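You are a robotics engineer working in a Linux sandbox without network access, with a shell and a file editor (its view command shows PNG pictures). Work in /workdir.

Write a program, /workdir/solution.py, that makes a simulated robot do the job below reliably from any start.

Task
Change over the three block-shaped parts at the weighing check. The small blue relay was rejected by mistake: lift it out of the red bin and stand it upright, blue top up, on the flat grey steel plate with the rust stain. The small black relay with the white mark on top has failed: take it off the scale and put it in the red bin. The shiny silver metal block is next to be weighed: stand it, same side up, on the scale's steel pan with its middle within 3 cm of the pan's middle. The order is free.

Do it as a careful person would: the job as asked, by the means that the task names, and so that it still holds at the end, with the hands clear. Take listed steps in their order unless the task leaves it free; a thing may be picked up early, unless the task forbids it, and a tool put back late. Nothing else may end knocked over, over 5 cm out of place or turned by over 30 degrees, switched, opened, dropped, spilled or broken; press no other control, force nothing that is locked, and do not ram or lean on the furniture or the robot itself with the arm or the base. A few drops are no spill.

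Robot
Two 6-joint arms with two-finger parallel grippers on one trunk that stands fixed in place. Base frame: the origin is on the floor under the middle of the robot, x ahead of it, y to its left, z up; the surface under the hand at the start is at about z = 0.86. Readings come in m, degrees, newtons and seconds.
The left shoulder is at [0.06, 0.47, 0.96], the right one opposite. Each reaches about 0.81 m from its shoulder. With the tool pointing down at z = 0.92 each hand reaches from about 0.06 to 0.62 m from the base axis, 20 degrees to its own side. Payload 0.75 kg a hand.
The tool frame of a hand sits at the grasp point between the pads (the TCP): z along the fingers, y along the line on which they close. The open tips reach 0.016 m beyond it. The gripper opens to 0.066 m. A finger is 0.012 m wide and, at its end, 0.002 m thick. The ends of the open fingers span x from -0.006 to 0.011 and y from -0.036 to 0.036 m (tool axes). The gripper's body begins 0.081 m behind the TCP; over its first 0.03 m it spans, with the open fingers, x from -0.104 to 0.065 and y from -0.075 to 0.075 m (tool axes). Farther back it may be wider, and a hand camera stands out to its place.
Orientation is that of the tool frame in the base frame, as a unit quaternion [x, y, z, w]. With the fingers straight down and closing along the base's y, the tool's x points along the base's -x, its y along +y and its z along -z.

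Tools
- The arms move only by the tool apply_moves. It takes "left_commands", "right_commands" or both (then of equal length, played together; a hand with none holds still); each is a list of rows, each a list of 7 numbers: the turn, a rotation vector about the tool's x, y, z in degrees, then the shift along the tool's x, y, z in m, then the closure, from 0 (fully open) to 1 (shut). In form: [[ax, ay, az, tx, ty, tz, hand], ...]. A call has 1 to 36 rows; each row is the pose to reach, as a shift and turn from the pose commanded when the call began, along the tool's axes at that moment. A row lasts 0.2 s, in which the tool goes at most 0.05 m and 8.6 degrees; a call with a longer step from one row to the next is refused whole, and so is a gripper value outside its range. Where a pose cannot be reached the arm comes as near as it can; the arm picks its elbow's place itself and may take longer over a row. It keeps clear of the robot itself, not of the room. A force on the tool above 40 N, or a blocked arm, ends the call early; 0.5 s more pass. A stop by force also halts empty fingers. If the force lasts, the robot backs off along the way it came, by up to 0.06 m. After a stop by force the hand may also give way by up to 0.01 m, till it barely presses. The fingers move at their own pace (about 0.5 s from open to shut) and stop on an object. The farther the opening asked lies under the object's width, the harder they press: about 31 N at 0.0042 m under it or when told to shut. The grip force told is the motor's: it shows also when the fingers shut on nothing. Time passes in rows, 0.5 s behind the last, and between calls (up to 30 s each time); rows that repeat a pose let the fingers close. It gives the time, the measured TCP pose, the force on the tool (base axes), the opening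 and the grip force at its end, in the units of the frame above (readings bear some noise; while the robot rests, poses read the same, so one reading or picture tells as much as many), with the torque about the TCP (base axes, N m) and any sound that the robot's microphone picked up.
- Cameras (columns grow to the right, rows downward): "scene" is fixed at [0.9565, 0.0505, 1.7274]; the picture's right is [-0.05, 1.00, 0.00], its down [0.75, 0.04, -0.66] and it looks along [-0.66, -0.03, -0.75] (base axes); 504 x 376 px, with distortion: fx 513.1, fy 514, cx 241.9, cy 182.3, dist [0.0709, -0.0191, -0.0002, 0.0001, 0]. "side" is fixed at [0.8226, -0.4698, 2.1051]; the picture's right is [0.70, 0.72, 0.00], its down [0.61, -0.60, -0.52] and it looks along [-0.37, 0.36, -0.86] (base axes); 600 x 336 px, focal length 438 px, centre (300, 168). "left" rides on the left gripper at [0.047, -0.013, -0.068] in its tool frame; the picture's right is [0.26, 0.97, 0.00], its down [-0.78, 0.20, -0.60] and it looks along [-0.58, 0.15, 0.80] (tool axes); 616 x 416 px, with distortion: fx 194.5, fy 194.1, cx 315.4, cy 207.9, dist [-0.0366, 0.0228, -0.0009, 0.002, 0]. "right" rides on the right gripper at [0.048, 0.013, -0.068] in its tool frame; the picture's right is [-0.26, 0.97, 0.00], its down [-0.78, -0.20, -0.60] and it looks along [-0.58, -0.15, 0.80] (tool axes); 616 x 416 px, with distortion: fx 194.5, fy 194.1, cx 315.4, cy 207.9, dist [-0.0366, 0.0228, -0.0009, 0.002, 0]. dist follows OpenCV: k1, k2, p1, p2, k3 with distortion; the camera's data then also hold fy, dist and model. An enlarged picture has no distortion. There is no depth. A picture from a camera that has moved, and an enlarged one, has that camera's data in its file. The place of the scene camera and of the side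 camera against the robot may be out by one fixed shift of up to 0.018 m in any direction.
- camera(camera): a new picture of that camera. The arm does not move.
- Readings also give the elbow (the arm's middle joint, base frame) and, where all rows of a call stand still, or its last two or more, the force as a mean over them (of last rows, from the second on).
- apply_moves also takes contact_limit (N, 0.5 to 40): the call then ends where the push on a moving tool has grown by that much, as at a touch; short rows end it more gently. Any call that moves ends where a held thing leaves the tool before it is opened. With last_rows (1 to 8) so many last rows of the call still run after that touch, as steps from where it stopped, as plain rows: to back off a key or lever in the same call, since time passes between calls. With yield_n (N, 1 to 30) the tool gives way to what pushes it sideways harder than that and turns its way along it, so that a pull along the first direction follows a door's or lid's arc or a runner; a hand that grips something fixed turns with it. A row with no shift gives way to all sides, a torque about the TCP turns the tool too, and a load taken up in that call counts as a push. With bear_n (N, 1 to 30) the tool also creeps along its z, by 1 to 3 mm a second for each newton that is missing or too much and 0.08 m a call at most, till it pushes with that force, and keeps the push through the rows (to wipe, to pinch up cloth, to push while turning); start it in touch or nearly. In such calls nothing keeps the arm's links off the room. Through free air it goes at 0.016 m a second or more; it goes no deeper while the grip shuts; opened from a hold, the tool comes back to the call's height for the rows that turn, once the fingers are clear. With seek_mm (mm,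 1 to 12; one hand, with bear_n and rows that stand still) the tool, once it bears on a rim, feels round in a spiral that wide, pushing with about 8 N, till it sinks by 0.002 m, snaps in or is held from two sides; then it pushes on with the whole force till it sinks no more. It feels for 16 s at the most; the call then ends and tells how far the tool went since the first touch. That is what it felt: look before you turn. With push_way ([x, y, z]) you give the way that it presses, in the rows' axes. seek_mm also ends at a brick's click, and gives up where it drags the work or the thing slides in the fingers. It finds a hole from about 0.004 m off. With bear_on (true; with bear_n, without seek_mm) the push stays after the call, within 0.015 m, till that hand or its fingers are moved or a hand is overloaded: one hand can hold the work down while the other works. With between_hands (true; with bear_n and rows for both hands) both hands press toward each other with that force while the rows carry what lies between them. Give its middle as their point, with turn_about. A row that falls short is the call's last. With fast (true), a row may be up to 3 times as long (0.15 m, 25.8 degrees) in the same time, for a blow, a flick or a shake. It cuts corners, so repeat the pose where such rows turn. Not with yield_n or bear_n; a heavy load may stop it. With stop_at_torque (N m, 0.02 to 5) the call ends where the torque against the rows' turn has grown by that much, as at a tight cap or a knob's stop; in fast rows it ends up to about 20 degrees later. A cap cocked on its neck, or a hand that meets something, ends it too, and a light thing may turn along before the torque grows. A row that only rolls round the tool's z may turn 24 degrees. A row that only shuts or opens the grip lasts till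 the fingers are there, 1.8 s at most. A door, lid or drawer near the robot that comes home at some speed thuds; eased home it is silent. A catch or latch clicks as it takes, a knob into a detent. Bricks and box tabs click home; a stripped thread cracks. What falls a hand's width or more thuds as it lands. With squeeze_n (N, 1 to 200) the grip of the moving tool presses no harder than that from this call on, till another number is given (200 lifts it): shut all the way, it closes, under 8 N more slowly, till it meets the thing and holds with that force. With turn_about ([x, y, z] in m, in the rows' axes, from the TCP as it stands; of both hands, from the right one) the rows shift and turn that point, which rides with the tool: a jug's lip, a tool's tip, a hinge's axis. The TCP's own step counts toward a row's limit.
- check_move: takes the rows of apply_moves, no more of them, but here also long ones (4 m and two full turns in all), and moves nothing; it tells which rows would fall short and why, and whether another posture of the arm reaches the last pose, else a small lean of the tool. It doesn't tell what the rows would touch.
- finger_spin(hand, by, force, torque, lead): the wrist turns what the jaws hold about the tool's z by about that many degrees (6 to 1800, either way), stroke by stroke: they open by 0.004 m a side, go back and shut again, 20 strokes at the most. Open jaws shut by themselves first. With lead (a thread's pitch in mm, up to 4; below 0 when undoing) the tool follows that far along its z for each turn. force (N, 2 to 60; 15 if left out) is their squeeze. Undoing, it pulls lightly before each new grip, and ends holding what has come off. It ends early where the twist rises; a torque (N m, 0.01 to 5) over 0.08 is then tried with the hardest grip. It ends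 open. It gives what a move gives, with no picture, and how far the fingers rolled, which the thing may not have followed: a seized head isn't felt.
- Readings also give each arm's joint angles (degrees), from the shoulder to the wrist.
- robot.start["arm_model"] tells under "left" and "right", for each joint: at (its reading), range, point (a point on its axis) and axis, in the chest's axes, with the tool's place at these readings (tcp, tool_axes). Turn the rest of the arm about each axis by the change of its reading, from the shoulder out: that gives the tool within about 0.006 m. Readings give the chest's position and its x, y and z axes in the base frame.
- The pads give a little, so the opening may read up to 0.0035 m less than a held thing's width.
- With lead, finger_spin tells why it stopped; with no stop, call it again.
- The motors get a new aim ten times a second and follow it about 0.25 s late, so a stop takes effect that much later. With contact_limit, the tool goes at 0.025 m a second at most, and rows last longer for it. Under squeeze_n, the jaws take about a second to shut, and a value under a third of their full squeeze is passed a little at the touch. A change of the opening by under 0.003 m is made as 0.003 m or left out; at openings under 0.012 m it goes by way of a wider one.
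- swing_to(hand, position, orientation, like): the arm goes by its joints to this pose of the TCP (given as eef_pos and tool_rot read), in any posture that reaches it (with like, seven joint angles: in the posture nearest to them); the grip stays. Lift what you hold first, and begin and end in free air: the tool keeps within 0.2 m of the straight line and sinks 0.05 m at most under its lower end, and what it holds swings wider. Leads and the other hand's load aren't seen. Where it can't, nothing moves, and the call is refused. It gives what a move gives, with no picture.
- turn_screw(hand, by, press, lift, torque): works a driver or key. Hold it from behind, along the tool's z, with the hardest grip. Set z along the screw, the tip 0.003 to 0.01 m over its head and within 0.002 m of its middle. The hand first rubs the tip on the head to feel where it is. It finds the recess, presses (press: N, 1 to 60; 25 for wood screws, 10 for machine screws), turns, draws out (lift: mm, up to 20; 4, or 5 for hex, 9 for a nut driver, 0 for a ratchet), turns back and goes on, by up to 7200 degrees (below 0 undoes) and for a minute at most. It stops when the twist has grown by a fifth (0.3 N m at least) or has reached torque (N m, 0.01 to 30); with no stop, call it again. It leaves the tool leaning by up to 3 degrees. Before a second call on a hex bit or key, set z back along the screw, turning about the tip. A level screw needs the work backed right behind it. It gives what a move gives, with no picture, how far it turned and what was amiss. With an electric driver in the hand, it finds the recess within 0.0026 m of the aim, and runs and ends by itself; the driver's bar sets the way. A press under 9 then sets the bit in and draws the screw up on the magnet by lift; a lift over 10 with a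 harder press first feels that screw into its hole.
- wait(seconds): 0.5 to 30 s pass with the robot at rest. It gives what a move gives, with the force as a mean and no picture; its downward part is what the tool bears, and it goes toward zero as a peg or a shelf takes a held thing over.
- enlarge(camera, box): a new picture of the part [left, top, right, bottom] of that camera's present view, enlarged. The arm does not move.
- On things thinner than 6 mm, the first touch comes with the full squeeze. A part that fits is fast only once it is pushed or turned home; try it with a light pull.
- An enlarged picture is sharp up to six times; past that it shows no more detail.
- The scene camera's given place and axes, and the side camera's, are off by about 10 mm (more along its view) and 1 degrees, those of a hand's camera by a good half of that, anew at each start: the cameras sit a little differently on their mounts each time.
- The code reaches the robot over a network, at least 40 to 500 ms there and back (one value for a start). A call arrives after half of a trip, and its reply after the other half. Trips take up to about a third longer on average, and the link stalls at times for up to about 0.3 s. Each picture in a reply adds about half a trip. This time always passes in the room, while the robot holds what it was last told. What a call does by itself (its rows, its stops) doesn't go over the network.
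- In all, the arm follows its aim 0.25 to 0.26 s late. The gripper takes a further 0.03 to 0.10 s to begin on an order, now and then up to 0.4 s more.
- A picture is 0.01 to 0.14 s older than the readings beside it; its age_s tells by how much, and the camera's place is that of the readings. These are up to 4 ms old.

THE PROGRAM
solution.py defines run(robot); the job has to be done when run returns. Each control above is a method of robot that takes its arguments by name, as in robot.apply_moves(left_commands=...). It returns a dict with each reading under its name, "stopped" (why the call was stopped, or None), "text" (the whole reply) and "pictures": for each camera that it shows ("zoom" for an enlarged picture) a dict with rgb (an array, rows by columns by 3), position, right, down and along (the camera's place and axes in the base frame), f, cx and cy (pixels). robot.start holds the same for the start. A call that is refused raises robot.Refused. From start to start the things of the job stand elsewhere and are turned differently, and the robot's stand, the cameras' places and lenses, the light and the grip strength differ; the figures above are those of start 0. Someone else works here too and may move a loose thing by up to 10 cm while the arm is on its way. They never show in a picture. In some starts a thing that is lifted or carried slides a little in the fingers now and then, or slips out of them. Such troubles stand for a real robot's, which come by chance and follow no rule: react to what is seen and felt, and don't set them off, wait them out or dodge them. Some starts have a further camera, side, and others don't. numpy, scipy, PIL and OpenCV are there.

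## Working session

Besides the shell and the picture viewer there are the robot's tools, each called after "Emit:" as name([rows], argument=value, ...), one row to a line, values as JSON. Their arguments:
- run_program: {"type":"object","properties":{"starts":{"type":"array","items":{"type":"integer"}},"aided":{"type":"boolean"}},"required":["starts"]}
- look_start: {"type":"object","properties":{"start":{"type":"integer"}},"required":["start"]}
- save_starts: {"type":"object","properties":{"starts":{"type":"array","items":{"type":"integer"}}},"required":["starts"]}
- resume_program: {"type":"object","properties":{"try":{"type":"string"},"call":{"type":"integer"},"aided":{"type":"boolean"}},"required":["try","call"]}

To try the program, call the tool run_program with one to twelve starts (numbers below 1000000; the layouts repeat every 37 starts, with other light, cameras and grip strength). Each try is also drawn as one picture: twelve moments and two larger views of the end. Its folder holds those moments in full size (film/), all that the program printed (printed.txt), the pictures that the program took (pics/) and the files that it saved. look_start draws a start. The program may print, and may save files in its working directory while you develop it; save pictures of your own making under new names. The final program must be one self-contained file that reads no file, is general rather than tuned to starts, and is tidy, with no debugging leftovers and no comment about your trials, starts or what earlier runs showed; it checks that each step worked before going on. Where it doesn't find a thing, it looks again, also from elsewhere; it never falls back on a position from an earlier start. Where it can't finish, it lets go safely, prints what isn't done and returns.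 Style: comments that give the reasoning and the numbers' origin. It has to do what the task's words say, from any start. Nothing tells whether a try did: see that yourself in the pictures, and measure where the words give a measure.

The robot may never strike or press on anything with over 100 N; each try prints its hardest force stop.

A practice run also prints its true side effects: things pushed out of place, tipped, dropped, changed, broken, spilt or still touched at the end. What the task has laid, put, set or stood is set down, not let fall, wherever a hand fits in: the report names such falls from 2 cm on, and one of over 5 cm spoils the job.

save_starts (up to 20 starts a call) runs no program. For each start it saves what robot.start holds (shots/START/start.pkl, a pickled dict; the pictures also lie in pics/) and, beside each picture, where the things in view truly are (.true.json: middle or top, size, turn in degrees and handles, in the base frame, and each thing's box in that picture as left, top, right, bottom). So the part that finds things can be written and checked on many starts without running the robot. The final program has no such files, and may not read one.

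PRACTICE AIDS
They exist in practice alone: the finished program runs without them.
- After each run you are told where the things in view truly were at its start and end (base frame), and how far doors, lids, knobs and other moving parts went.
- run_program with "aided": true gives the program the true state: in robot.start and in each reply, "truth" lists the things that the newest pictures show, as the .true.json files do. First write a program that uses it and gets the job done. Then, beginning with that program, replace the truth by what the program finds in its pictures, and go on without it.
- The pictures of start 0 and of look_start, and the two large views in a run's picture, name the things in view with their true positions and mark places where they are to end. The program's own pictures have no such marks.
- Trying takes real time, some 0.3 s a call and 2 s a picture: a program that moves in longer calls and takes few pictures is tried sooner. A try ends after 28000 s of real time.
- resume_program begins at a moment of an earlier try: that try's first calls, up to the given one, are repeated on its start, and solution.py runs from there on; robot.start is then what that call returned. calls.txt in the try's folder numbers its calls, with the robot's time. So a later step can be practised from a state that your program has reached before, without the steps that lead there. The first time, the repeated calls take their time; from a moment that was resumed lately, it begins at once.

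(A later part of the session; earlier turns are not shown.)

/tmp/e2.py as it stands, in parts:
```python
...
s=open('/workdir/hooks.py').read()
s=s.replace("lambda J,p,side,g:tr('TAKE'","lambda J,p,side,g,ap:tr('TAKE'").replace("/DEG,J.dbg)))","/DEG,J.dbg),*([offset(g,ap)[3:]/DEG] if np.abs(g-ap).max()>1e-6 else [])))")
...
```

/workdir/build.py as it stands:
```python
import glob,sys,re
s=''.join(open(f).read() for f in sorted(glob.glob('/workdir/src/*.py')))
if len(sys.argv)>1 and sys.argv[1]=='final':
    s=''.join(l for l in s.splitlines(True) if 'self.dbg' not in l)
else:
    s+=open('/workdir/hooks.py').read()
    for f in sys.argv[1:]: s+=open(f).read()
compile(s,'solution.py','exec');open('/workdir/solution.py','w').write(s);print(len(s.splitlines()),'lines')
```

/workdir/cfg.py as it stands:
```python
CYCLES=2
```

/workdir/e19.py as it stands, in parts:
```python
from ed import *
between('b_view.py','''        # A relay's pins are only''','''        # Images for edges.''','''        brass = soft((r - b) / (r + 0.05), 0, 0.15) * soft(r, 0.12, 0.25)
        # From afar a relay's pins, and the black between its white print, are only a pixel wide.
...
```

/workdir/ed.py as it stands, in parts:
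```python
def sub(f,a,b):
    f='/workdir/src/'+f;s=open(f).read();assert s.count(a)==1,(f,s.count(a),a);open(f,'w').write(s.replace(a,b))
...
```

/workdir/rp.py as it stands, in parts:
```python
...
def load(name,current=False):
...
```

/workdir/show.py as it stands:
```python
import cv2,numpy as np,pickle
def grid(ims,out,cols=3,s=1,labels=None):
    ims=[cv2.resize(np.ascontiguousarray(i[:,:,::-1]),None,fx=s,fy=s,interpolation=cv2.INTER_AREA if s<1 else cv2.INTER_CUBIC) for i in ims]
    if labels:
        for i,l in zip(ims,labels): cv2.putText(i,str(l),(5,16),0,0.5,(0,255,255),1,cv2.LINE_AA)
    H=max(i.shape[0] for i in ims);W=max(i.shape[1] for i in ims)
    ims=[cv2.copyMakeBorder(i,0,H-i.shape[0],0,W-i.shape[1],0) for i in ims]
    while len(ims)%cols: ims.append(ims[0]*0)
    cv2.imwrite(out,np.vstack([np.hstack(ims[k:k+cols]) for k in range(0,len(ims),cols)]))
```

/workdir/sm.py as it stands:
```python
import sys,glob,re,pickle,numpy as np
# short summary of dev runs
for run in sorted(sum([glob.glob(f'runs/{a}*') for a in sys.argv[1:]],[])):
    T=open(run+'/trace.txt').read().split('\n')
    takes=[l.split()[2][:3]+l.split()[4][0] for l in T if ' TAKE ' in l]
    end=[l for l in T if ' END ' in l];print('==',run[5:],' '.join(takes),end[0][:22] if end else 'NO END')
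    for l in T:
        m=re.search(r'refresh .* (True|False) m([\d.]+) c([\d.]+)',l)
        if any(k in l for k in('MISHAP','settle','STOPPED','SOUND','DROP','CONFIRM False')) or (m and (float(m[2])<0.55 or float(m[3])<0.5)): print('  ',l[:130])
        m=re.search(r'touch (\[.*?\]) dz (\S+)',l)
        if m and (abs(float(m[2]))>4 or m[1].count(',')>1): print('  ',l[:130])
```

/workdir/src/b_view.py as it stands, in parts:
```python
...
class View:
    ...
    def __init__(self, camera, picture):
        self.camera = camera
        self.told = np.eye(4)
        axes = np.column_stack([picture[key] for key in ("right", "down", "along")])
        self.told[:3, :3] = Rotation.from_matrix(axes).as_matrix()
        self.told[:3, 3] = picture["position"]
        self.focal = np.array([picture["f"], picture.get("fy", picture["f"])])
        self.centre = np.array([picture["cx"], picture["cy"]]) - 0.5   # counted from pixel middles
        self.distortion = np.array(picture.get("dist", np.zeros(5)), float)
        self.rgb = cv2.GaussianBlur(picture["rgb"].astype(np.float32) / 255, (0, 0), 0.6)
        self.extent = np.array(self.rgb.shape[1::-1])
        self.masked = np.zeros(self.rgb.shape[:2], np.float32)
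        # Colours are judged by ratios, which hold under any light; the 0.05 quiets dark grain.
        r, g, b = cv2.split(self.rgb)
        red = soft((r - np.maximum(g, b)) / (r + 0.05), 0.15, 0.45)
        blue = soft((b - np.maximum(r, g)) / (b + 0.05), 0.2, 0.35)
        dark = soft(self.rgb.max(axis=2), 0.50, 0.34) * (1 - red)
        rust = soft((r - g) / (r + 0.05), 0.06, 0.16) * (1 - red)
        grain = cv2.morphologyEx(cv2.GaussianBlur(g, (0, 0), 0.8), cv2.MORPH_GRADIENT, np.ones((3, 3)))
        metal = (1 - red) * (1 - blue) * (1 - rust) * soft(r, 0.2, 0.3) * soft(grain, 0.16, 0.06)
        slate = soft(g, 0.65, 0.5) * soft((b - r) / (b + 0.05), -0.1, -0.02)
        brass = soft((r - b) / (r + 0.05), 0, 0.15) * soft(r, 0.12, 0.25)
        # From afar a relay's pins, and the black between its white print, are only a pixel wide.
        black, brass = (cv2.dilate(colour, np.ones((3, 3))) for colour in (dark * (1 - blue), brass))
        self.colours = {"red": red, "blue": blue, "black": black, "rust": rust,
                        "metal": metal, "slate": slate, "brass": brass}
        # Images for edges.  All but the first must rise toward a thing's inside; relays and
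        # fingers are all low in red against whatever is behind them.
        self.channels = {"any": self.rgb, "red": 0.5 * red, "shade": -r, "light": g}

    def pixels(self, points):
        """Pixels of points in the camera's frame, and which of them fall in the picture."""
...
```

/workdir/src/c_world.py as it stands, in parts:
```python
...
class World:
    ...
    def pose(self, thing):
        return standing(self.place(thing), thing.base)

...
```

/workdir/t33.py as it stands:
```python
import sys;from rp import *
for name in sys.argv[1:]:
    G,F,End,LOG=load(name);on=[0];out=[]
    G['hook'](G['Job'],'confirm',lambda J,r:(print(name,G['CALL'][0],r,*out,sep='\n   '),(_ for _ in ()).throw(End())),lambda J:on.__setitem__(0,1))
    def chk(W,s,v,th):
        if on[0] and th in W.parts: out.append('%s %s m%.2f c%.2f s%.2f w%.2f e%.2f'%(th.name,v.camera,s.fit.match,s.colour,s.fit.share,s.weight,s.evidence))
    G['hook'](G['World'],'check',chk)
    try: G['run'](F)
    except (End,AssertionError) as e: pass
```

View /workdir/v/a.png

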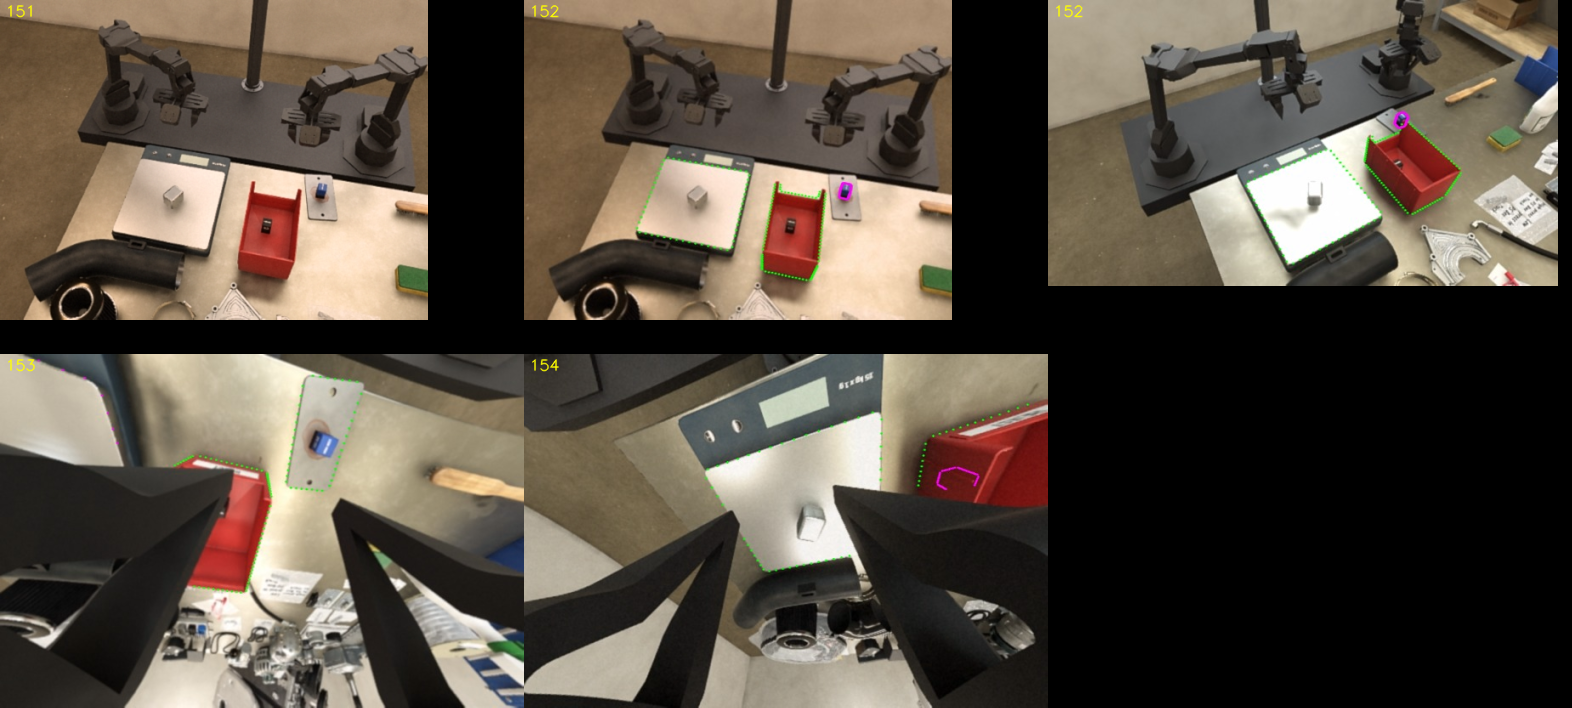

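```bash
cd /workdir && python3 t33.py 031_start261 2>&1 | tail -20
```

```text
the black relay is not as planned for; trying again
the black relay is not as planned for; trying again
031_start261
   154
   False
   blue relay left m0.89 c0.81 s1.00 w0.44 e0.16
   blue relay right m0.00 c1.00 s0.00 w0.00 e-0.00
   blue relay scene m0.92 c0.17 s1.00 w0.27 e-0.13
   blue relay side m0.66 c0.38 s0.75 w0.24 e-0.04
   black relay left m0.00 c1.00 s0.00 w0.00 e-0.00
   black relay right m0.00 c1.00 s0.00 w0.00 e-0.00
   black relay scene m0.92 c0.67 s1.00 w0.29 e0.11
   black relay side m0.80 c0.71 s0.37 w0.13 e0.04
   silver block left m0.00 c1.00 s0.00 w0.00 e-0.00
   silver block right m0.65 c1.00 s1.00 w0.52 e0.12
   silver block scene m0.53 c0.76 s1.00 w0.34 e0.04
   silver block side m0.51 c0.96 s1.00 w0.37 e0.03
Not done: the blue relay is not in its place.
```

```bash
cd /workdir && cat > t34.py <<'E'
import pickle,cv2,numpy as np,glob
S,LOG,OV=pickle.load(open('runs/031_start261/log.pkl','rb'))
ims=[]
for c,n,k,r,p in LOG:
    if c in(151,152):
        for name,d in p.items():
            im=cv2.imdecode(d['rgb'],1)
            x,y=(378,225) if name=='scene' else (415,142)
            crop=im[y-14:y+14,x-14:x+14];ims.append(cv2.resize(crop,None,fx=16,fy=16,interpolation=cv2.INTER_NEAREST))
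            f=cv2.GaussianBlur(im.astype(np.float32)/255,(0,0),.6)[y-14:y+14,x-14:x+14];r_,g,b=cv2.split(f)
            v=(b-np.maximum(r_,g))/(b+.05)
            print(name);print((np.clip(v,0,1)*100).astype(int)[4:22,6:22])
cv2.imwrite('v/a.png',np.hstack(ims)[:,:,::-1])
E
python3 t34.py; cat t26.py; cat rp.py
```

```text
scene
[[ 0  0  0  0  0  0  3  3  0  0  0  0  0  0  0  0]
 [ 0  0  0  0  0 10 17 16 11  3  1  2  3  1  0  0]
 [ 0  0  0  0  4 19 23 23 18 10  8 14 16 13  3  0]
 [ 0  0  0  0 10 21 26 25 20 13 13 20 23 20 10  0]
 [ 0  0  0  0 16 24 26 24 19 14 16 23 25 22 11  0]
 [ 0  0  0  0 20 25 26 24 17 13 17 24 26 22 11  0]
 [ 0  0  0  4 23 26 27 24 17 13 18 25 26 21 10  0]
 [ 0  0  0  8 24 27 27 25 19 16 21 26 26 20  8  0]
 [ 0  0  0 14 29 31 31 29 26 24 27 28 26 19  6  0]
 [ 0  0  0 22 35 38 39 38 36 34 34 32 28 17  3  0]
 [ 0  0  0 28 38 41 43 43 43 42 41 38 29 13  0  0]
 [ 0  0  0 30 38 40 42 42 42 42 41 39 25  3  0  0]
 [ 0  0  0 27 34 37 38 38 39 40 39 34 15  0  0  0]
 [ 0  0  0 21 28 31 33 33 34 36 36 28  2  0  0  0]
 [ 0  0  0  5 18 21 25 27 28 29 29 12  0  0  0  0]
 [ 0  0  0  0  0  0  7 12 15 16  8  0  0  0  0  0]
 [ 0  0  0  0  0  0  0  0  0  0  0  0  0  0  0  0]
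 [ 0  0  0  0  0  0  0  0  0  0  0  0  0  0  0  0]]
side
[[ 0  0  0  0  0  1  4  6  9 15 18 14  4  0  0  0]
 [ 0  0  0  1  6 12 16 15 12 15 24 24 15  5  0  0]
 [ 0  0  0  5 15 23 27 22 10  8 18 26 24 16  6  0]
 [ 0  0  1  9 24 33 33 30 23 16 14 19 27 27 18  6]
 [ 0  0  2 11 30 39 37 34 32 27 17 13 23 30 27 16]
 [ 0  0  2 11 24 37 38 35 34 32 27 22 24 31 31 21]
 [ 0  0  2  9 14 24 36 38 35 34 34 33 33 37 36 21]
 [ 0  0  3  9 10 14 23 36 38 36 39 41 43 44 34 13]
 [ 0  0  4 12  9  9 13 27 42 42 32 14  5  3  2  0]
 [ 0  0  4 19 15 11 14 26 41 25  0  0  0  0  0  0]
 [ 0  0  2 25 24 20 21 31 33  1  0  0  0  0  0  0]
 [ 0  0  0 23 27 29 31 38 25  0  0  0  0  0  0  0]
 [ 0  0  0  7 23 29 34 38 14  0  0  0  0  0  0  0]
 [ 0  0  0  0  7 21 27 20  0  0  0  0  0  0  0  0]
 [ 0  0  0  0  0  0  2  0  0  0  0  0  0  0  0  0]
 [ 0  0  0  0  0  0  0  0  0  0  0  0  0  0  0  0]
 [ 0  0  0  0  0  0  0  0  0  0  0  0  0  0  0  0]
 [ 0  0  0  0  0  0  0  0  0  0  0  0  0  0  0  0]]
import sys,glob,time;from rp import *
from show import grid
# first search replayed with the current program: errors and evidence
runs=[r for r in sorted(glob.glob('/workdir/runs/0[12]*')) if r.split('/')[-1][:3]>='018' and os.path.exists(r+'/log.pkl')]
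for run in runs[int(sys.argv[1])::2]:
    G,F,End,LOG=load(os.path.basename(run),True);T={}
    for l in [(0,0,0,F.start)]+LOG[:8]:
        t=l[3].get('truth') or [];t=t['things'] if isinstance(t,dict) else t
        for x in t:
            n={'red reject bin':'bin','parts scale pan':'scale','bare steel backing plate':'plate','billet alloy block':'block'}.get(x['name'])
            if x['name']=='skirted relay': n='blue' if x['centre'][2]<0.9 else 'black'
            if n: T[n]=np.array(x.get('centre',x.get('top'))[:2])
    if len(T)<6: continue
    J=G['Job'](G['Spy'](F));W=J.world;ev={}
    G['hook'](G['World'],'locate',lambda W,r,th,*a,**k:ev.__setitem__(th,W.dbg))
    fixed=[];G['hook'](G['Job'],'fixed_views',lambda J,r:fixed.extend(r))
    G['World'].reconsider=lambda *a:None
    try: J.find(list(W.things))
    except (End,AssertionError,KeyError) as e: print(os.path.basename(run),repr(e));continue
    out=[]
    for n in('bin','scale','plate','blue','black','block'):
        th=getattr(W,n);e=ev.get(th,[]);good=max([a for a,p in e if np.linalg.norm(p-T[n])<0.05*(1+(n in('bin','scale')))*.6],default=-9);bad=max([a for a,p in e if np.linalg.norm(p-T[n])>0.05],default=-9)
        out.append('%s %s %.2f/%s'%(n,'%2.0f'%(np.linalg.norm(W.place(th)[:2]-T[n])*1000) if th.known else '--',good,'%.2f'%bad if bad>-9 else ''))
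    print(os.path.basename(run).replace('start',''),len(W.fixed_cameras),' '.join(out),flush=True)

import sys,pickle,glob,cv2,os,numpy as np
# replays a logged run through the run's own program (or the current one); extra code may hook in
def load(name,current=False):
    run=os.path.abspath(glob.glob(f'/workdir/runs/{name}*')[0]);S,LOG,OV=pickle.load(open(run+'/log.pkl','rb'))
    os.makedirs('/tmp/rp%d'%os.getpid(),exist_ok=True);os.chdir('/tmp/rp%d'%os.getpid())
    G={};exec(open('/workdir/solution.py' if current else run+'/solution.py').read(),G)
    class End(BaseException): pass
    class Fake:
        start=S;i=0;stop=10**9
        class Refused(Exception): pass
        def __getattr__(s,n):
            def g(**k):
                if s.i>=min(len(LOG),s.stop): raise End
                c,m,kk,r,p=LOG[s.i];s.i+=1;assert m==n,(c,m,n)
                return dict(r,pictures={a:{c:(cv2.imdecode(d,1) if c=='rgb' else d) for c,d in b.items()} for a,b in p.items()})
            return g
    return G,Fake(),End,LOG
```

View /workdir/v/a.png

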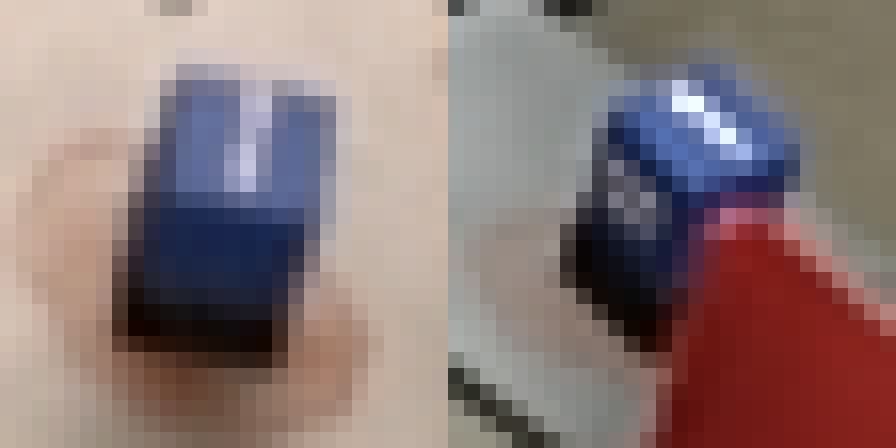

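```bash
cd /workdir && cat > t35.py <<'E'
import sys,glob,pickle;from rp import *
runs=[os.path.basename(r) for r in sorted(glob.glob('/workdir/runs/0[23]*')) if os.path.basename(r)[:3] in('024','025','026','027','031') and os.path.exists(r+'/log.pkl')]
out=[]
import io,contextlib
for name in runs[int(sys.argv[1])::2]:
    G,F,End,LOG=load(name)
    def rec(W,th,s):
        if th in (W.blue,W.black) and s.fit.match>0.6 and s.fit.share>0.7 and s.shape.upright and s.weight>0.15:
            v=s.view;r,g,b=cv2.split(v.rgb);x=(b-np.maximum(r,g))/(b+.05)
            pts=G['carry'](s.fit.pose,s.shape.patches[0][1]);px,ok=v.pixels(pts)
            out.append((name,th.name,v.camera,float(np.linalg.norm(s.fit.pose[:3,3])),s.colour,G['sample'](x,px[None])[0],G['sample'](cv2.dilate(x,np.ones((3,3))),px[None])[0]))
    G['hook'](G['World'],'check',lambda W,s,v,th:rec(W,th,s))
    G['hook'](G['World'],'accept',lambda W,r,th,s,afresh:W.__dict__.get('loc') and rec(W,th,s))
    G['hook'](G['World'],'locate',lambda W,*a,**k:W.__setattr__('loc',0),lambda W,*a,**k:W.__setattr__('loc',1))
    try:
        with contextlib.redirect_stdout(io.StringIO()): G['run'](F)
    except BaseException as e: pass
pickle.dump(out,open('/tmp/blue%s.pkl'%sys.argv[1],'wb'))
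E
ls runs | cut -c1-3 | uniq -c | tail -12; (OMP_NUM_THREADS=1 timeout 570 python3 t35.py 0 & OMP_NUM_THREADS=1 timeout 570 python3 t35.py 1; wait); ls -la /tmp/blue*
```

```text
      4 020
      4 021
      4 022
      3 023
      4 024
      2 025
      3 026
     10 027
      4 028
      3 029
      2 030
     10 031
-rw-r--r-- 1 agent agent 58795 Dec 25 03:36 /tmp/blue1.pkl
```

```bash
cd /workdir; cat > t36.py <<'E'
import pickle,glob,numpy as np
D=sum([pickle.load(open(f,'rb')) for f in glob.glob('/tmp/blue?.pkl')],[])
soft=lambda v,a,b:np.clip((v-a)/(b-a),0,1)
for nm in('blue relay','black relay'):
  for cam in('scene','side','hand'):
    X=[d for d in D if d[1]==nm and (d[2]==cam or cam=='hand' and d[2] in('left','right'))]
    print(nm,cam,len(X))
    for lab,f in (('now',lambda d:soft(d[5],.2,.35).mean()),('dil',lambda d:soft(d[6],.2,.35).mean()),('dil.15-.3',lambda d:soft(d[6],.15,.3).mean()),('dil.12-.27',lambda d:soft(d[6],.12,.27).mean()),('raw',lambda d:np.median(d[6]))):
        print('   %-11s'%lab,np.percentile([f(d) for d in X],[0,5,25,50,75,95,100]).round(2))
E
python3 t36.py
```

```text
blue relay scene 22
   now         [0.14 0.55 0.68 0.74 0.83 0.87 0.97]
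   dil         [0.45 0.91 0.97 0.99 1.   1.   1.  ]
   dil.15-.3   [0.72 0.99 1.   1.   1.   1.   1.  ]
   dil.12-.27  [0.87 1.   1.   1.   1.   1.   1.  ]
   raw         [0.26 0.34 0.38 0.39 0.41 0.43 0.44]
blue relay side 15
   now         [0.34 0.42 0.55 0.67 0.73 0.76 0.83]
   dil         [0.76 0.83 0.96 0.98 0.99 1.   1.  ]
   dil.15-.3   [0.92 0.96 1.   1.   1.   1.   1.  ]
   dil.12-.27  [0.97 0.99 1.   1.   1.   1.   1.  ]
   raw         [0.33 0.34 0.36 0.38 0.39 0.41 0.42]
blue relay hand 74
   now         [0.6  0.67 0.84 0.97 1.   1.   1.  ]
   dil         [0.83 0.94 1.   1.   1.   1.   1.  ]
   dil.15-.3   [0.91 0.99 1.   1.   1.   1.   1.  ]
   dil.12-.27  [0.96 0.99 1.   1.   1.   1.   1.  ]
   raw         [0.35 0.37 0.39 0.42 0.45 0.47 0.48]
black relay scene 26
   now         [0. 0. 0. 0. 0. 0. 0.]
   dil         [0. 0. 0. 0. 0. 0. 0.]
   dil.15-.3   [0. 0. 0. 0. 0. 0. 0.]
   dil.12-.27  [0. 0. 0. 0. 0. 0. 0.]
   raw         [-0.38 -0.32 -0.11 -0.03  0.    0.05  0.08]
black relay side 19
   now         [0. 0. 0. 0. 0. 0. 0.]
   dil         [0. 0. 0. 0. 0. 0. 0.]
   dil.15-.3   [0. 0. 0. 0. 0. 0. 0.]
   dil.12-.27  [0. 0. 0. 0. 0. 0. 0.]
   raw         [-0.09 -0.08 -0.02 -0.01  0.    0.04  0.05]
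black relay hand 102
   now         [0. 0. 0. 0. 0. 0. 0.]
   dil         [0. 0. 0. 0. 0. 0. 0.]
   dil.15-.3   [0. 0. 0. 0. 0. 0. 0.]
   dil.12-.27  [0. 0. 0. 0. 0. 0. 0.]
   raw         [-0.19 -0.15 -0.11 -0.05 -0.03  0.02  0.05]
```

```bash
cd /workdir && rm -rf src_v5 && cp -r src src_v5 && cat > e20.py <<'E'
from ed import *
sub('b_view.py',"(b + 0.05), 0.2, 0.35)","(b + 0.05), 0.15, 0.3)")
sub('b_view.py','''        # From afar a relay's pins, and the black between its white print, are only a pixel wide.
        black, brass = (cv2.dilate(colour, np.ones((3, 3))) for colour in (dark * (1 - blue), brass))
''','''        # From afar a relay's pins, and the colour between its white print, are only a pixel wide.
        black, blue, brass = (cv2.dilate(colour, np.ones((3, 3)))
                              for colour in (dark * (1 - blue), blue, brass))
''')
E
python3 e20.py && python3 build.py && sed -i "s#runs/0\[12\]\*#runs/0[23]*#; s/>='018'/>='021'/" t26.py && (OMP_NUM_THREADS=1 timeout 570 python3 t26.py 0 >/tmp/o0 2>&1 & OMP_NUM_THREADS=1 timeout 570 python3 t26.py 1 >/tmp/o1 2>&1; wait); sort /tmp/o0 /tmp/o1 | sed 's/bin.*plate/plate/'
```

```text
1853 lines
021_start111 AssertionError((4, 'enlarge', 'camera'))
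021_start113 AssertionError((4, 'enlarge', 'camera'))
021_start115 AssertionError((4, 'enlarge', 'camera'))
021_start121 AssertionError((4, 'enlarge', 'camera'))
022_start114 AssertionError((4, 'enlarge', 'camera'))
022_start116 AssertionError((4, 'enlarge', 'camera'))
022_start118 AssertionError((4, 'enlarge', 'camera'))
022_start123 AssertionError((4, 'enlarge', 'camera'))
023_118 2 plate  5 0.97/ blue  5 0.36/ black  4 0.33/ block  4 0.23/-0.15
023_40 2 plate  1 0.68/ blue  1 0.14/ black  5 0.39/ block  3 0.20/-0.11
023_43 2 plate  7 1.13/ blue  7 0.40/ black  6 0.38/ block  6 0.02/-0.13
024_114 2 plate  5 1.00/-0.91 blue  5 0.31/ black  8 0.41/ block  7 0.24/-0.05
024_118 2 plate  5 0.97/ blue  5 0.36/ black  4 0.33/ block  5 0.23/-0.17
024_121 2 plate  8 0.97/ blue  5 0.33/ black  6 0.42/ block  7 0.33/-0.37
024_123 2 plate  4 1.02/ blue  4 0.28/ black  5 0.36/ block  5 0.19/
025_114 2 plate  5 1.00/-0.89 blue  5 0.31/ black  7 0.41/ block  7 0.22/-0.05
025_121 2 plate  8 0.98/ blue  5 0.33/ black  6 0.42/ block  8 0.33/-0.37
026_114 2 plate  6 1.00/-0.91 blue  5 0.31/ black  8 0.41/ block  7 0.22/-0.06
026_118 2 plate  5 0.98/ blue  5 0.36/ black  4 0.33/ block  4 0.23/-0.16
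026_43 2 plate  6 1.12/ blue  6 0.40/ black  5 0.38/ block  5 0.18/-0.13
027_222 2 plate  3 0.82/ blue  2 0.26/ black  1 0.51/ block  2 0.26/0.01
027_223 2 plate  5 1.07/ blue  2 0.24/ black  7 0.38/ block  3 0.28/
027_224 2 plate  3 1.09/ blue  3 0.37/ black  6 0.40/ block  4 0.18/-0.22
027_225 2 plate 10 1.12/ blue  7 0.27/ black  9 0.27/ block  9 0.15/-0.07
027_226 2 plate  4 0.77/ blue  3 0.27/ black  0 0.53/ block  4 0.20/-0.13
027_227 2 plate  4 1.05/ blue  3 0.37/ black  4 0.37/ block  3 0.27/-0.23
027_228 2 plate  6 0.95/ blue  6 0.36/ black  5 0.32/ block  6 0.27/-0.23
027_229 2 plate  8 0.97/-0.61 blue  7 0.30/ black  5 0.40/ block  5 0.29/-0.01
027_230 2 plate  8 0.70/ blue  9 0.31/ black  7 0.39/ block  8 0.31/
027_231 2 plate  8 0.85/ blue  4 0.33/ black  6 0.55/ block  5 0.30/-0.19
028_224 2 plate  5 1.09/ blue  5 0.37/ black  8 0.41/ block  5 0.18/-0.07
028_225 2 plate  9 1.13/ blue  7 0.28/ black  9 0.27/ block  8 0.16/-0.10
028_232 2 plate  4 1.10/ blue  4 0.37/ black  8 0.40/ block  5 0.25/
028_233 2 plate  1 0.84/ blue  1 0.36/ black  3 0.37/ block  2 0.20/
029_224 2 plate  3 1.09/ blue  3 0.37/ black  6 0.40/ block  4 0.18/-0.21
029_234 2 plate  2 0.74/ blue  2 0.30/ black  3 0.29/ block  1 0.14/
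029_235 2 plate  3 0.88/ blue  4 0.28/ black  4 0.44/ block  3 0.21/
030_235 2 plate  4 0.86/ blue  4 0.29/ black  4 0.45/ block  3 0.20/
030_236 2 plate  6 0.84/ blue  4 0.31/ black  4 0.35/ block  4 0.29/-0.26
031_259 2 plate  7 1.03/ blue  5 0.26/ black  3 0.49/ block  2 0.33/-0.05
031_260 2 plate  8 1.09/ blue  8 0.18/ black  8 0.35/ block  7 0.19/-0.18
031_261 2 plate 17 0.80/ blue  5 0.31/ black 13 0.46/ block 11 0.18/-0.24
031_262 2 plate  6 1.00/-0.50 blue  5 0.18/ black  4 0.37/ block  4 0.23/-0.21
031_263 2 plate  6 0.98/ blue  4 0.40/ black  3 0.50/ block  4 0.31/
031_264 2 plate  4 0.74/-0.80 blue  4 0.33/ black  7 0.36/ block  4 0.27/-0.14
031_265 2 plate  6 0.67/ blue  9 0.28/ black  6 0.35/ block  7 0.26/-0.36
031_266 2 plate  8 0.82/ blue  7 0.23/ black  4 0.35/ block  5 0.16/0.01
031_267 2 plate  3 0.71/ blue  3 0.36/ black  2 0.42/ block  4 0.35/-0.11
031_268 2 plate  8 0.94/ blue  3 0.40/ black  6 0.55/ block  5 0.26/
```

```bash
cd /workdir && cat noside.py inj.py; for d in shots/*; do ls $d/pics 2>/dev/null | grep -c side.png; done | sort | uniq -c; python3 build.py noside.py
```

```text
hook(World,'__init__',lambda W,r,*a:W.fixed_cameras.remove('side'))

# ---- dev: let a part fall on its way, once for each relay or for the block
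INJ=dict(WHO)
_low=Planner.low_way
def _lw(P,side,part,grip,a,b):
    way=_low(P,side,part,grip,a,b);key=part.name.split()[0]
    if INJ.get(key):
        INJ[key]-=1;PEND[:]=[way]
    return way
Planner.low_way=_lw
PEND=[]
_fol=Arm.follow
def _f(A,tools,stride):
    if PEND and tools is PEND[0]:
        PEND.clear();rng=np.random.default_rng(int(abs(A.reading[0,3])*1e4)+CALL[0]);k=max(1,int(len(tools)*rng.uniform(0.15,0.9)))
        _fol(A,tools[:k],stride)
        t=lifted(A.tool,rng.uniform(0.015,0.04))@frame(turn=(0,rng.choice([-1,1])*rng.uniform(TILT*.5,TILT)*DEG,0))
        a=A.link.angles(t)
        if a[4]*np.cos(a[3])<14*DEG: t=lifted(A.tool,0.03)
        A.go(t,0.01);tr('DROP',A.part.name,(A.tool[:3,3]*1000).round())
        A.set_fingers(FULL_OPENING);p,A.part=A.part,None;A.rise(A.tool[2,3]+0.03);A.set_fingers(0);A.part=p
        A._check_load()
    _fol(A,tools,stride)
Arm.follow=_f
     20 1
1855 lines
```

Emit:
run_program(starts=[269,270,271,272,273,274], aided=true)

```text
start 269: the program ran to its end; ended at 242 s after 147 calls; force stops 0; side effects: none; picture: runs/032_start269/film.png
truly, at the start (base frame, m): skirted relay middle [0.45, 0.15, 0.887], turned -90.0 degrees; bare steel backing plate middle [0.325, 0.29, 0.865], turned 2.0 degrees; skirted relay middle [0.409, -0.169, 0.933], turned -37.0 degrees; red reject bin middle [0.49, 0.15, 0.922], turned -90.0 degrees; billet alloy block middle [0.264, 0.113, 0.883], turned -75.0 degrees; parts scale pan top [0.445, -0.16, 0.91], turned -180.0 degrees; scale tare key middle [0.265, -0.27, 0.894], slid to -0.0 (shut 0.0, open 0.002); scale power key middle [0.265, -0.22, 0.894], slid to -0.0 (shut 0.0, open 0.002); parts scale middle [0.41, -0.16, 0.885], turned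 -180.0 degrees
truly, at the end (base frame, m): skirted relay middle [0.321, 0.291, 0.893], turned -104.0 degrees; bare steel backing plate middle [0.325, 0.29, 0.865], turned 2.0 degrees; skirted relay middle [0.462, 0.144, 0.887], turned 0.0 degrees; red reject bin middle [0.49, 0.15, 0.922], turned -90.0 degrees; billet alloy block middle [0.448, -0.162, 0.933], turned -103.0 degrees; parts scale pan top [0.445, -0.16, 0.91], turned -180.0 degrees; scale power key middle [0.265, -0.22, 0.894], slid to -0.0 (shut 0.0, open 0.002); parts scale middle [0.41, -0.16, 0.885], turned -180.0 degrees; scale tare key middle [0.265, -0.27, 0.894], slid to -0.0 (shut 0.0, open 0.002)
truly, parts that move: scale tare key slides from 0 (shut) to 2 (open) mm: -0 at the start, -0 to -0 on the way, -0 at the end; scale power key slides from 0 (shut) to 2 (open) mm: -0 at the start, -0 to -0 on the way, -0 at the end; degreaser spray bottle trigger turns from 0 (shut) to 20 (open) degrees: -0 at the start, -0 to -0 on the way, -0 at the end

start 270: the program ran to its end; ended at 202 s after 142 calls; force stops 0; side effects: none; picture: runs/032_start270/film.png
truly, at the start (base frame, m): skirted relay middle [0.45, 0.15, 0.887], turned -90.0 degrees; bare steel backing plate middle [0.334, 0.344, 0.865], turned 137.0 degrees; skirted relay middle [0.376, -0.222, 0.933], turned -129.0 degrees; red reject bin middle [0.49, 0.15, 0.922], turned -90.0 degrees; billet alloy block middle [0.322, 0.162, 0.883], turned -136.0 degrees; parts scale pan top [0.445, -0.16, 0.91], turned -180.0 degrees; scale tare key middle [0.265, -0.27, 0.894], slid to -0.0 (shut 0.0, open 0.002); scale power key middle [0.265, -0.22, 0.894], slid to -0.0 (shut 0.0, open 0.002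); parts scale middle [0.41, -0.16, 0.885], turned -180.0 degrees
truly, at the end (base frame, m): skirted relay middle [0.335, 0.347, 0.893], turned -104.0 degrees; bare steel backing plate middle [0.334, 0.344, 0.865], turned 137.0 degrees; skirted relay middle [0.461, 0.15, 0.887], turned -89.0 degrees; red reject bin middle [0.49, 0.15, 0.922], turned -90.0 degrees; billet alloy block middle [0.447, -0.162, 0.933], turned -151.0 degrees; parts scale pan top [0.445, -0.16, 0.91], turned 180.0 degrees; scale power key middle [0.265, -0.22, 0.894], slid to -0.0 (shut 0.0, open 0.002); parts scale middle [0.41, -0.16, 0.885], turned 180.0 degrees; scale tare key middle [0.265, -0.27, 0.894], slid to -0.0 (shut 0.0, open 0.002)
truly, parts that move: scale tare key slides from 0 (shut) to 2 (open) mm: -0 at the start, -0 to -0 on the way, -0 at the end; scale power key slides from 0 (shut) to 2 (open) mm: -0 at the start, -0 to -0 on the way, -0 at the end; degreaser spray bottle trigger turns from 0 (shut) to 20 (open) degrees: -0 at the start, -0 to -0 on the way, -0 at the end

start 271: the program ran to its end; ended at 230 s after 158 calls; force stops 0; side effects: none; picture: runs/032_start271/film.png
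truly, at the start (base frame, m): skirted relay middle [0.5, 0.2, 0.887], turned -90.0 degrees; bare steel backing plate middle [0.343, 0.414, 0.865], turned -24.0 degrees; skirted relay middle [0.368, -0.035, 0.933], turned -81.0 degrees; red reject bin middle [0.54, 0.2, 0.922], turned -90.0 degrees; billet alloy block middle [0.377, 0.274, 0.883], turned 164.0 degrees; parts scale pan top [0.495, -0.11, 0.91], turned -180.0 degrees; scale tare key middle [0.315, -0.22, 0.894], slid to -0.0 (shut 0.0, open 0.002); scale power key middle [0.315, -0.17, 0.894], slid to -0.0 (shut 0.0, open 0.002)
truly, at the end (base frame, m): skirted relay middle [0.345, 0.418, 0.893], turned -75.0 degrees; bare steel backing plate middle [0.343, 0.414, 0.865], turned -24.0 degrees; skirted relay middle [0.512, 0.208, 0.887], turned 1.0 degrees; red reject bin middle [0.54, 0.2, 0.922], turned -90.0 degrees; billet alloy block middle [0.497, -0.112, 0.933], turned 137.0 degrees; parts scale pan top [0.495, -0.11, 0.91], turned 180.0 degrees; scale power key middle [0.315, -0.17, 0.894], slid to -0.0 (shut 0.0, open 0.002); scale tare key middle [0.315, -0.22, 0.894], slid to -0.0 (shut 0.0, open 0.002); parts scale middle [0.46, -0.11, 0.885], turned 180.0 degrees
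truly, parts that move: scale tare key slides from 0 (shut) to 2 (open) mm: -0 at the start, -0 to -0 on the way, -0 at the end; scale power key slides from 0 (shut) to 2 (open) mm: -0 at the start, -0 to -0 on the way, -0 at the end

start 272: the program ran to its end; ended at 214 s after 138 calls; force stops 0; side effects: none; picture: runs/032_start272/film.png
truly, at the start (base frame, m): skirted relay middle [0.45, 0.15, 0.887], turned -90.0 degrees; bare steel backing plate middle [0.276, 0.285, 0.865], turned 75.0 degrees; skirted relay middle [0.412, -0.117, 0.933], turned 110.0 degrees; red reject bin middle [0.49, 0.15, 0.922], turned -90.0 degrees; billet alloy block middle [0.275, 0.07, 0.883], turned -41.0 degrees; parts scale pan top [0.445, -0.16, 0.91], turned -180.0 degrees; scale tare key middle [0.265, -0.27, 0.894], slid to -0.0 (shut 0.0, open 0.002); scale power key middle [0.265, -0.22, 0.894], slid to -0.0 (shut 0.0, open 0.002); parts scale middle [0.41, -0.16, 0.885], turned -180.0 degrees
truly, at the end (base frame, m): skirted relay middle [0.274, 0.283, 0.893], turned -89.0 degrees; bare steel backing plate middle [0.276, 0.285, 0.865], turned 75.0 degrees; skirted relay middle [0.459, 0.14, 0.887], turned 180.0 degrees; red reject bin middle [0.49, 0.15, 0.922], turned -90.0 degrees; billet alloy block middle [0.446, -0.159, 0.933], turned -74.0 degrees; parts scale pan top [0.445, -0.16, 0.91], turned 180.0 degrees; scale power key middle [0.265, -0.22, 0.894], slid to -0.0 (shut 0.0, open 0.002); parts scale middle [0.41, -0.16, 0.885], turned 180.0 degrees; scale tare key middle [0.265, -0.27, 0.894], slid to -0.0 (shut 0.0, open 0.002)
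truly, parts that move: scale tare key slides from 0 (shut) to 2 (open) mm: -0 at the start, -0 to -0 on the way, -0 at the end; scale power key slides from 0 (shut) to 2 (open) mm: -0 at the start, -0 to -0 on the way, -0 at the end; degreaser spray bottle trigger turns from 0 (shut) to 20 (open) degrees: -0 at the start, -0 to -0 on the way, -0 at the end

start 273: the program ran to its end; ended at 228 s after 156 calls; force stops 0; side effects: none; picture: runs/032_start273/film.png
truly, at the start (base frame, m): skirted relay middle [0.45, 0.2, 0.887], turned -90.0 degrees; bare steel backing plate middle [0.297, 0.349, 0.865], turned 96.0 degrees; skirted relay middle [0.331, -0.189, 0.933], turned -72.0 degrees; red reject bin middle [0.49, 0.2, 0.922], turned -90.0 degrees; billet alloy block middle [0.312, 0.132, 0.883], turned 70.0 degrees; parts scale pan top [0.445, -0.11, 0.91], turned -180.0 degrees; scale tare key middle [0.265, -0.22, 0.894], slid to -0.0 (shut 0.0, open 0.002); scale power key middle [0.265, -0.17, 0.894], slid to -0.0 (shut 0.0, open 0.002); parts scale middle [0.41, -0.11, 0.885], turned -180.0 degrees
truly, at the end (base frame, m): skirted relay middle [0.298, 0.35, 0.893], turned -90.0 degrees; bare steel backing plate middle [0.297, 0.349, 0.865], turned 96.0 degrees; skirted relay middle [0.463, 0.18, 0.887], turned -91.0 degrees; red reject bin middle [0.49, 0.2, 0.922], turned -90.0 degrees; billet alloy block middle [0.448, -0.114, 0.933], turned 17.0 degrees; parts scale pan top [0.445, -0.11, 0.91], turned 180.0 degrees; scale power key middle [0.265, -0.17, 0.894], slid to -0.0 (shut 0.0, open 0.002); scale tare key middle [0.265, -0.22, 0.894], slid to -0.0 (shut 0.0, open 0.002); parts scale middle [0.41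, -0.11, 0.885], turned 180.0 degrees; intake tube middle [0.716, -0.231, 0.911], turned -90.0 degrees
truly, parts that move: scale tare key slides from 0 (shut) to 2 (open) mm: -0 at the start, -0 to -0 on the way, -0 at the end; scale power key slides from 0 (shut) to 2 (open) mm: -0 at the start, -0 to -0 on the way, -0 at the end

start 274: the program ran to its end; ended at 248 s after 139 calls; force stops 0; side effects: none; picture: runs/032_start274/film.png
truly, at the start (base frame, m): skirted relay middle [0.5, 0.2, 0.887], turned -90.0 degrees; bare steel backing plate middle [0.323, 0.308, 0.865], turned 82.0 degrees; skirted relay middle [0.42, -0.214, 0.933], turned 129.0 degrees; red reject bin middle [0.54, 0.2, 0.922], turned -90.0 degrees; billet alloy block middle [0.3, 0.12, 0.883], turned -94.0 degrees; parts scale pan top [0.495, -0.11, 0.91], turned -180.0 degrees; scale tare key middle [0.315, -0.22, 0.894], slid to -0.0 (shut 0.0, open 0.002); scale power key middle [0.315, -0.17, 0.894], slid to -0.0 (shut 0.0, open 0.002); parts scale middle [0.46, -0.11, 0.885], turned -180.0 degrees
truly, at the end (base frame, m): skirted relay middle [0.323, 0.309, 0.893], turned -91.0 degrees; bare steel backing plate middle [0.323, 0.308, 0.865], turned 82.0 degrees; skirted relay middle [0.513, 0.18, 0.887], turned 90.0 degrees; red reject bin middle [0.54, 0.2, 0.922], turned -90.0 degrees; billet alloy block middle [0.493, -0.111, 0.933], turned -119.0 degrees; parts scale pan top [0.495, -0.11, 0.91], turned 180.0 degrees; scale power key middle [0.315, -0.17, 0.894], slid to -0.0 (shut 0.0, open 0.002); scale tare key middle [0.315, -0.22, 0.894], slid to -0.0 (shut 0.0, open 0.002); parts scale middle [0.46, -0.11, 0.885], turned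 180.0 degrees
truly, parts that move: scale tare key slides from 0 (shut) to 2 (open) mm: -0 at the start, -0 to -0 on the way, -0 at the end; scale power key slides from 0 (shut) to 2 (open) mm: -0 at the start, -0 to -0 on the way, -0 at the end
```

```bash
cd /workdir && python3 sm.py 032; echo "WHO=dict(blue=1,black=1);TILT=25" > cfg.py && python3 build.py cfg.py inj.py && grep -n "A.go(t" inj.py && sed -i 's/A.go(t,0.01)/A.go(t,0.01,0.035,10)/' inj.py && python3 build.py cfg.py inj.py
```

```text
== 032_start269 blul blar blal silr 147 END cpu 21 sim 240
    87   refresh black relay left True m0.54 c1.00 s0.89 (313,34,-0) z860
    92    settle n0 [ 0.3 -0.4 -4.9] [0.3 0.5 0.2] lag [ 2.2 -1.5  9.1]
   118    settle n0 [-2.   1.1 -4.7] [0.3 0.2 2.1] lag [2.8 1.4 8.9]
== 032_start270 blul blar blal silr 142 END cpu 20 sim 201
== 032_start271 blul blal blal sill silr 158 END cpu 22 sim 229
    44    settle n0 [ 1.4 -2.2  4. ] [-0.2 -1.8  1.6] lag [ 0.9 -3.3  6.5]
   131    settle n0 [-0.4  0.   5.3] [ 0.  -0.3  0.1] lag [-3.   0.1 22.9]
== 032_start272 blul blar blal silr 138 END cpu 20 sim 212
    52    settle n0 [-0.7  0.3  5.4] [-0.8 -0.9 -0.3] lag [ 0.3  3.3 24.4]
    70   refresh steel plate right False m0.27 c1.00 s0.98 (276,286,75) z860
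== 032_start273 blul blar blal sill silr 156 END cpu 22 sim 227
    15    settle n0 [-0.4  0.6 -5.3] [ 0.1  0.8 -0.1] lag [ 0.3  1.  -5.4]
    52    settle n0 [ 0.  -1.6  4.4] [ 0.2 -0.   0.2] lag [-2.1  0.7 22.2]
    53    settle n0 [ 2.  -2.5  3.3] [0.4 0.1 0.3] lag [-2.1  0.7 22.2]
    80    settle n0 [ 0. -0. -5.] [ 0.3  0.2 -0. ] lag [-1.6 -0.4 23.8]
== 032_start274 blul blar blal silr 139 END cpu 20 sim 245
   109   refresh steel plate right False m0.30 c1.00 s1.00 (326,313,82) z860
1878 lines
20:        A.go(t,0.01);tr('DROP',A.part.name,(A.tool[:3,3]*1000).round())
1878 lines
```

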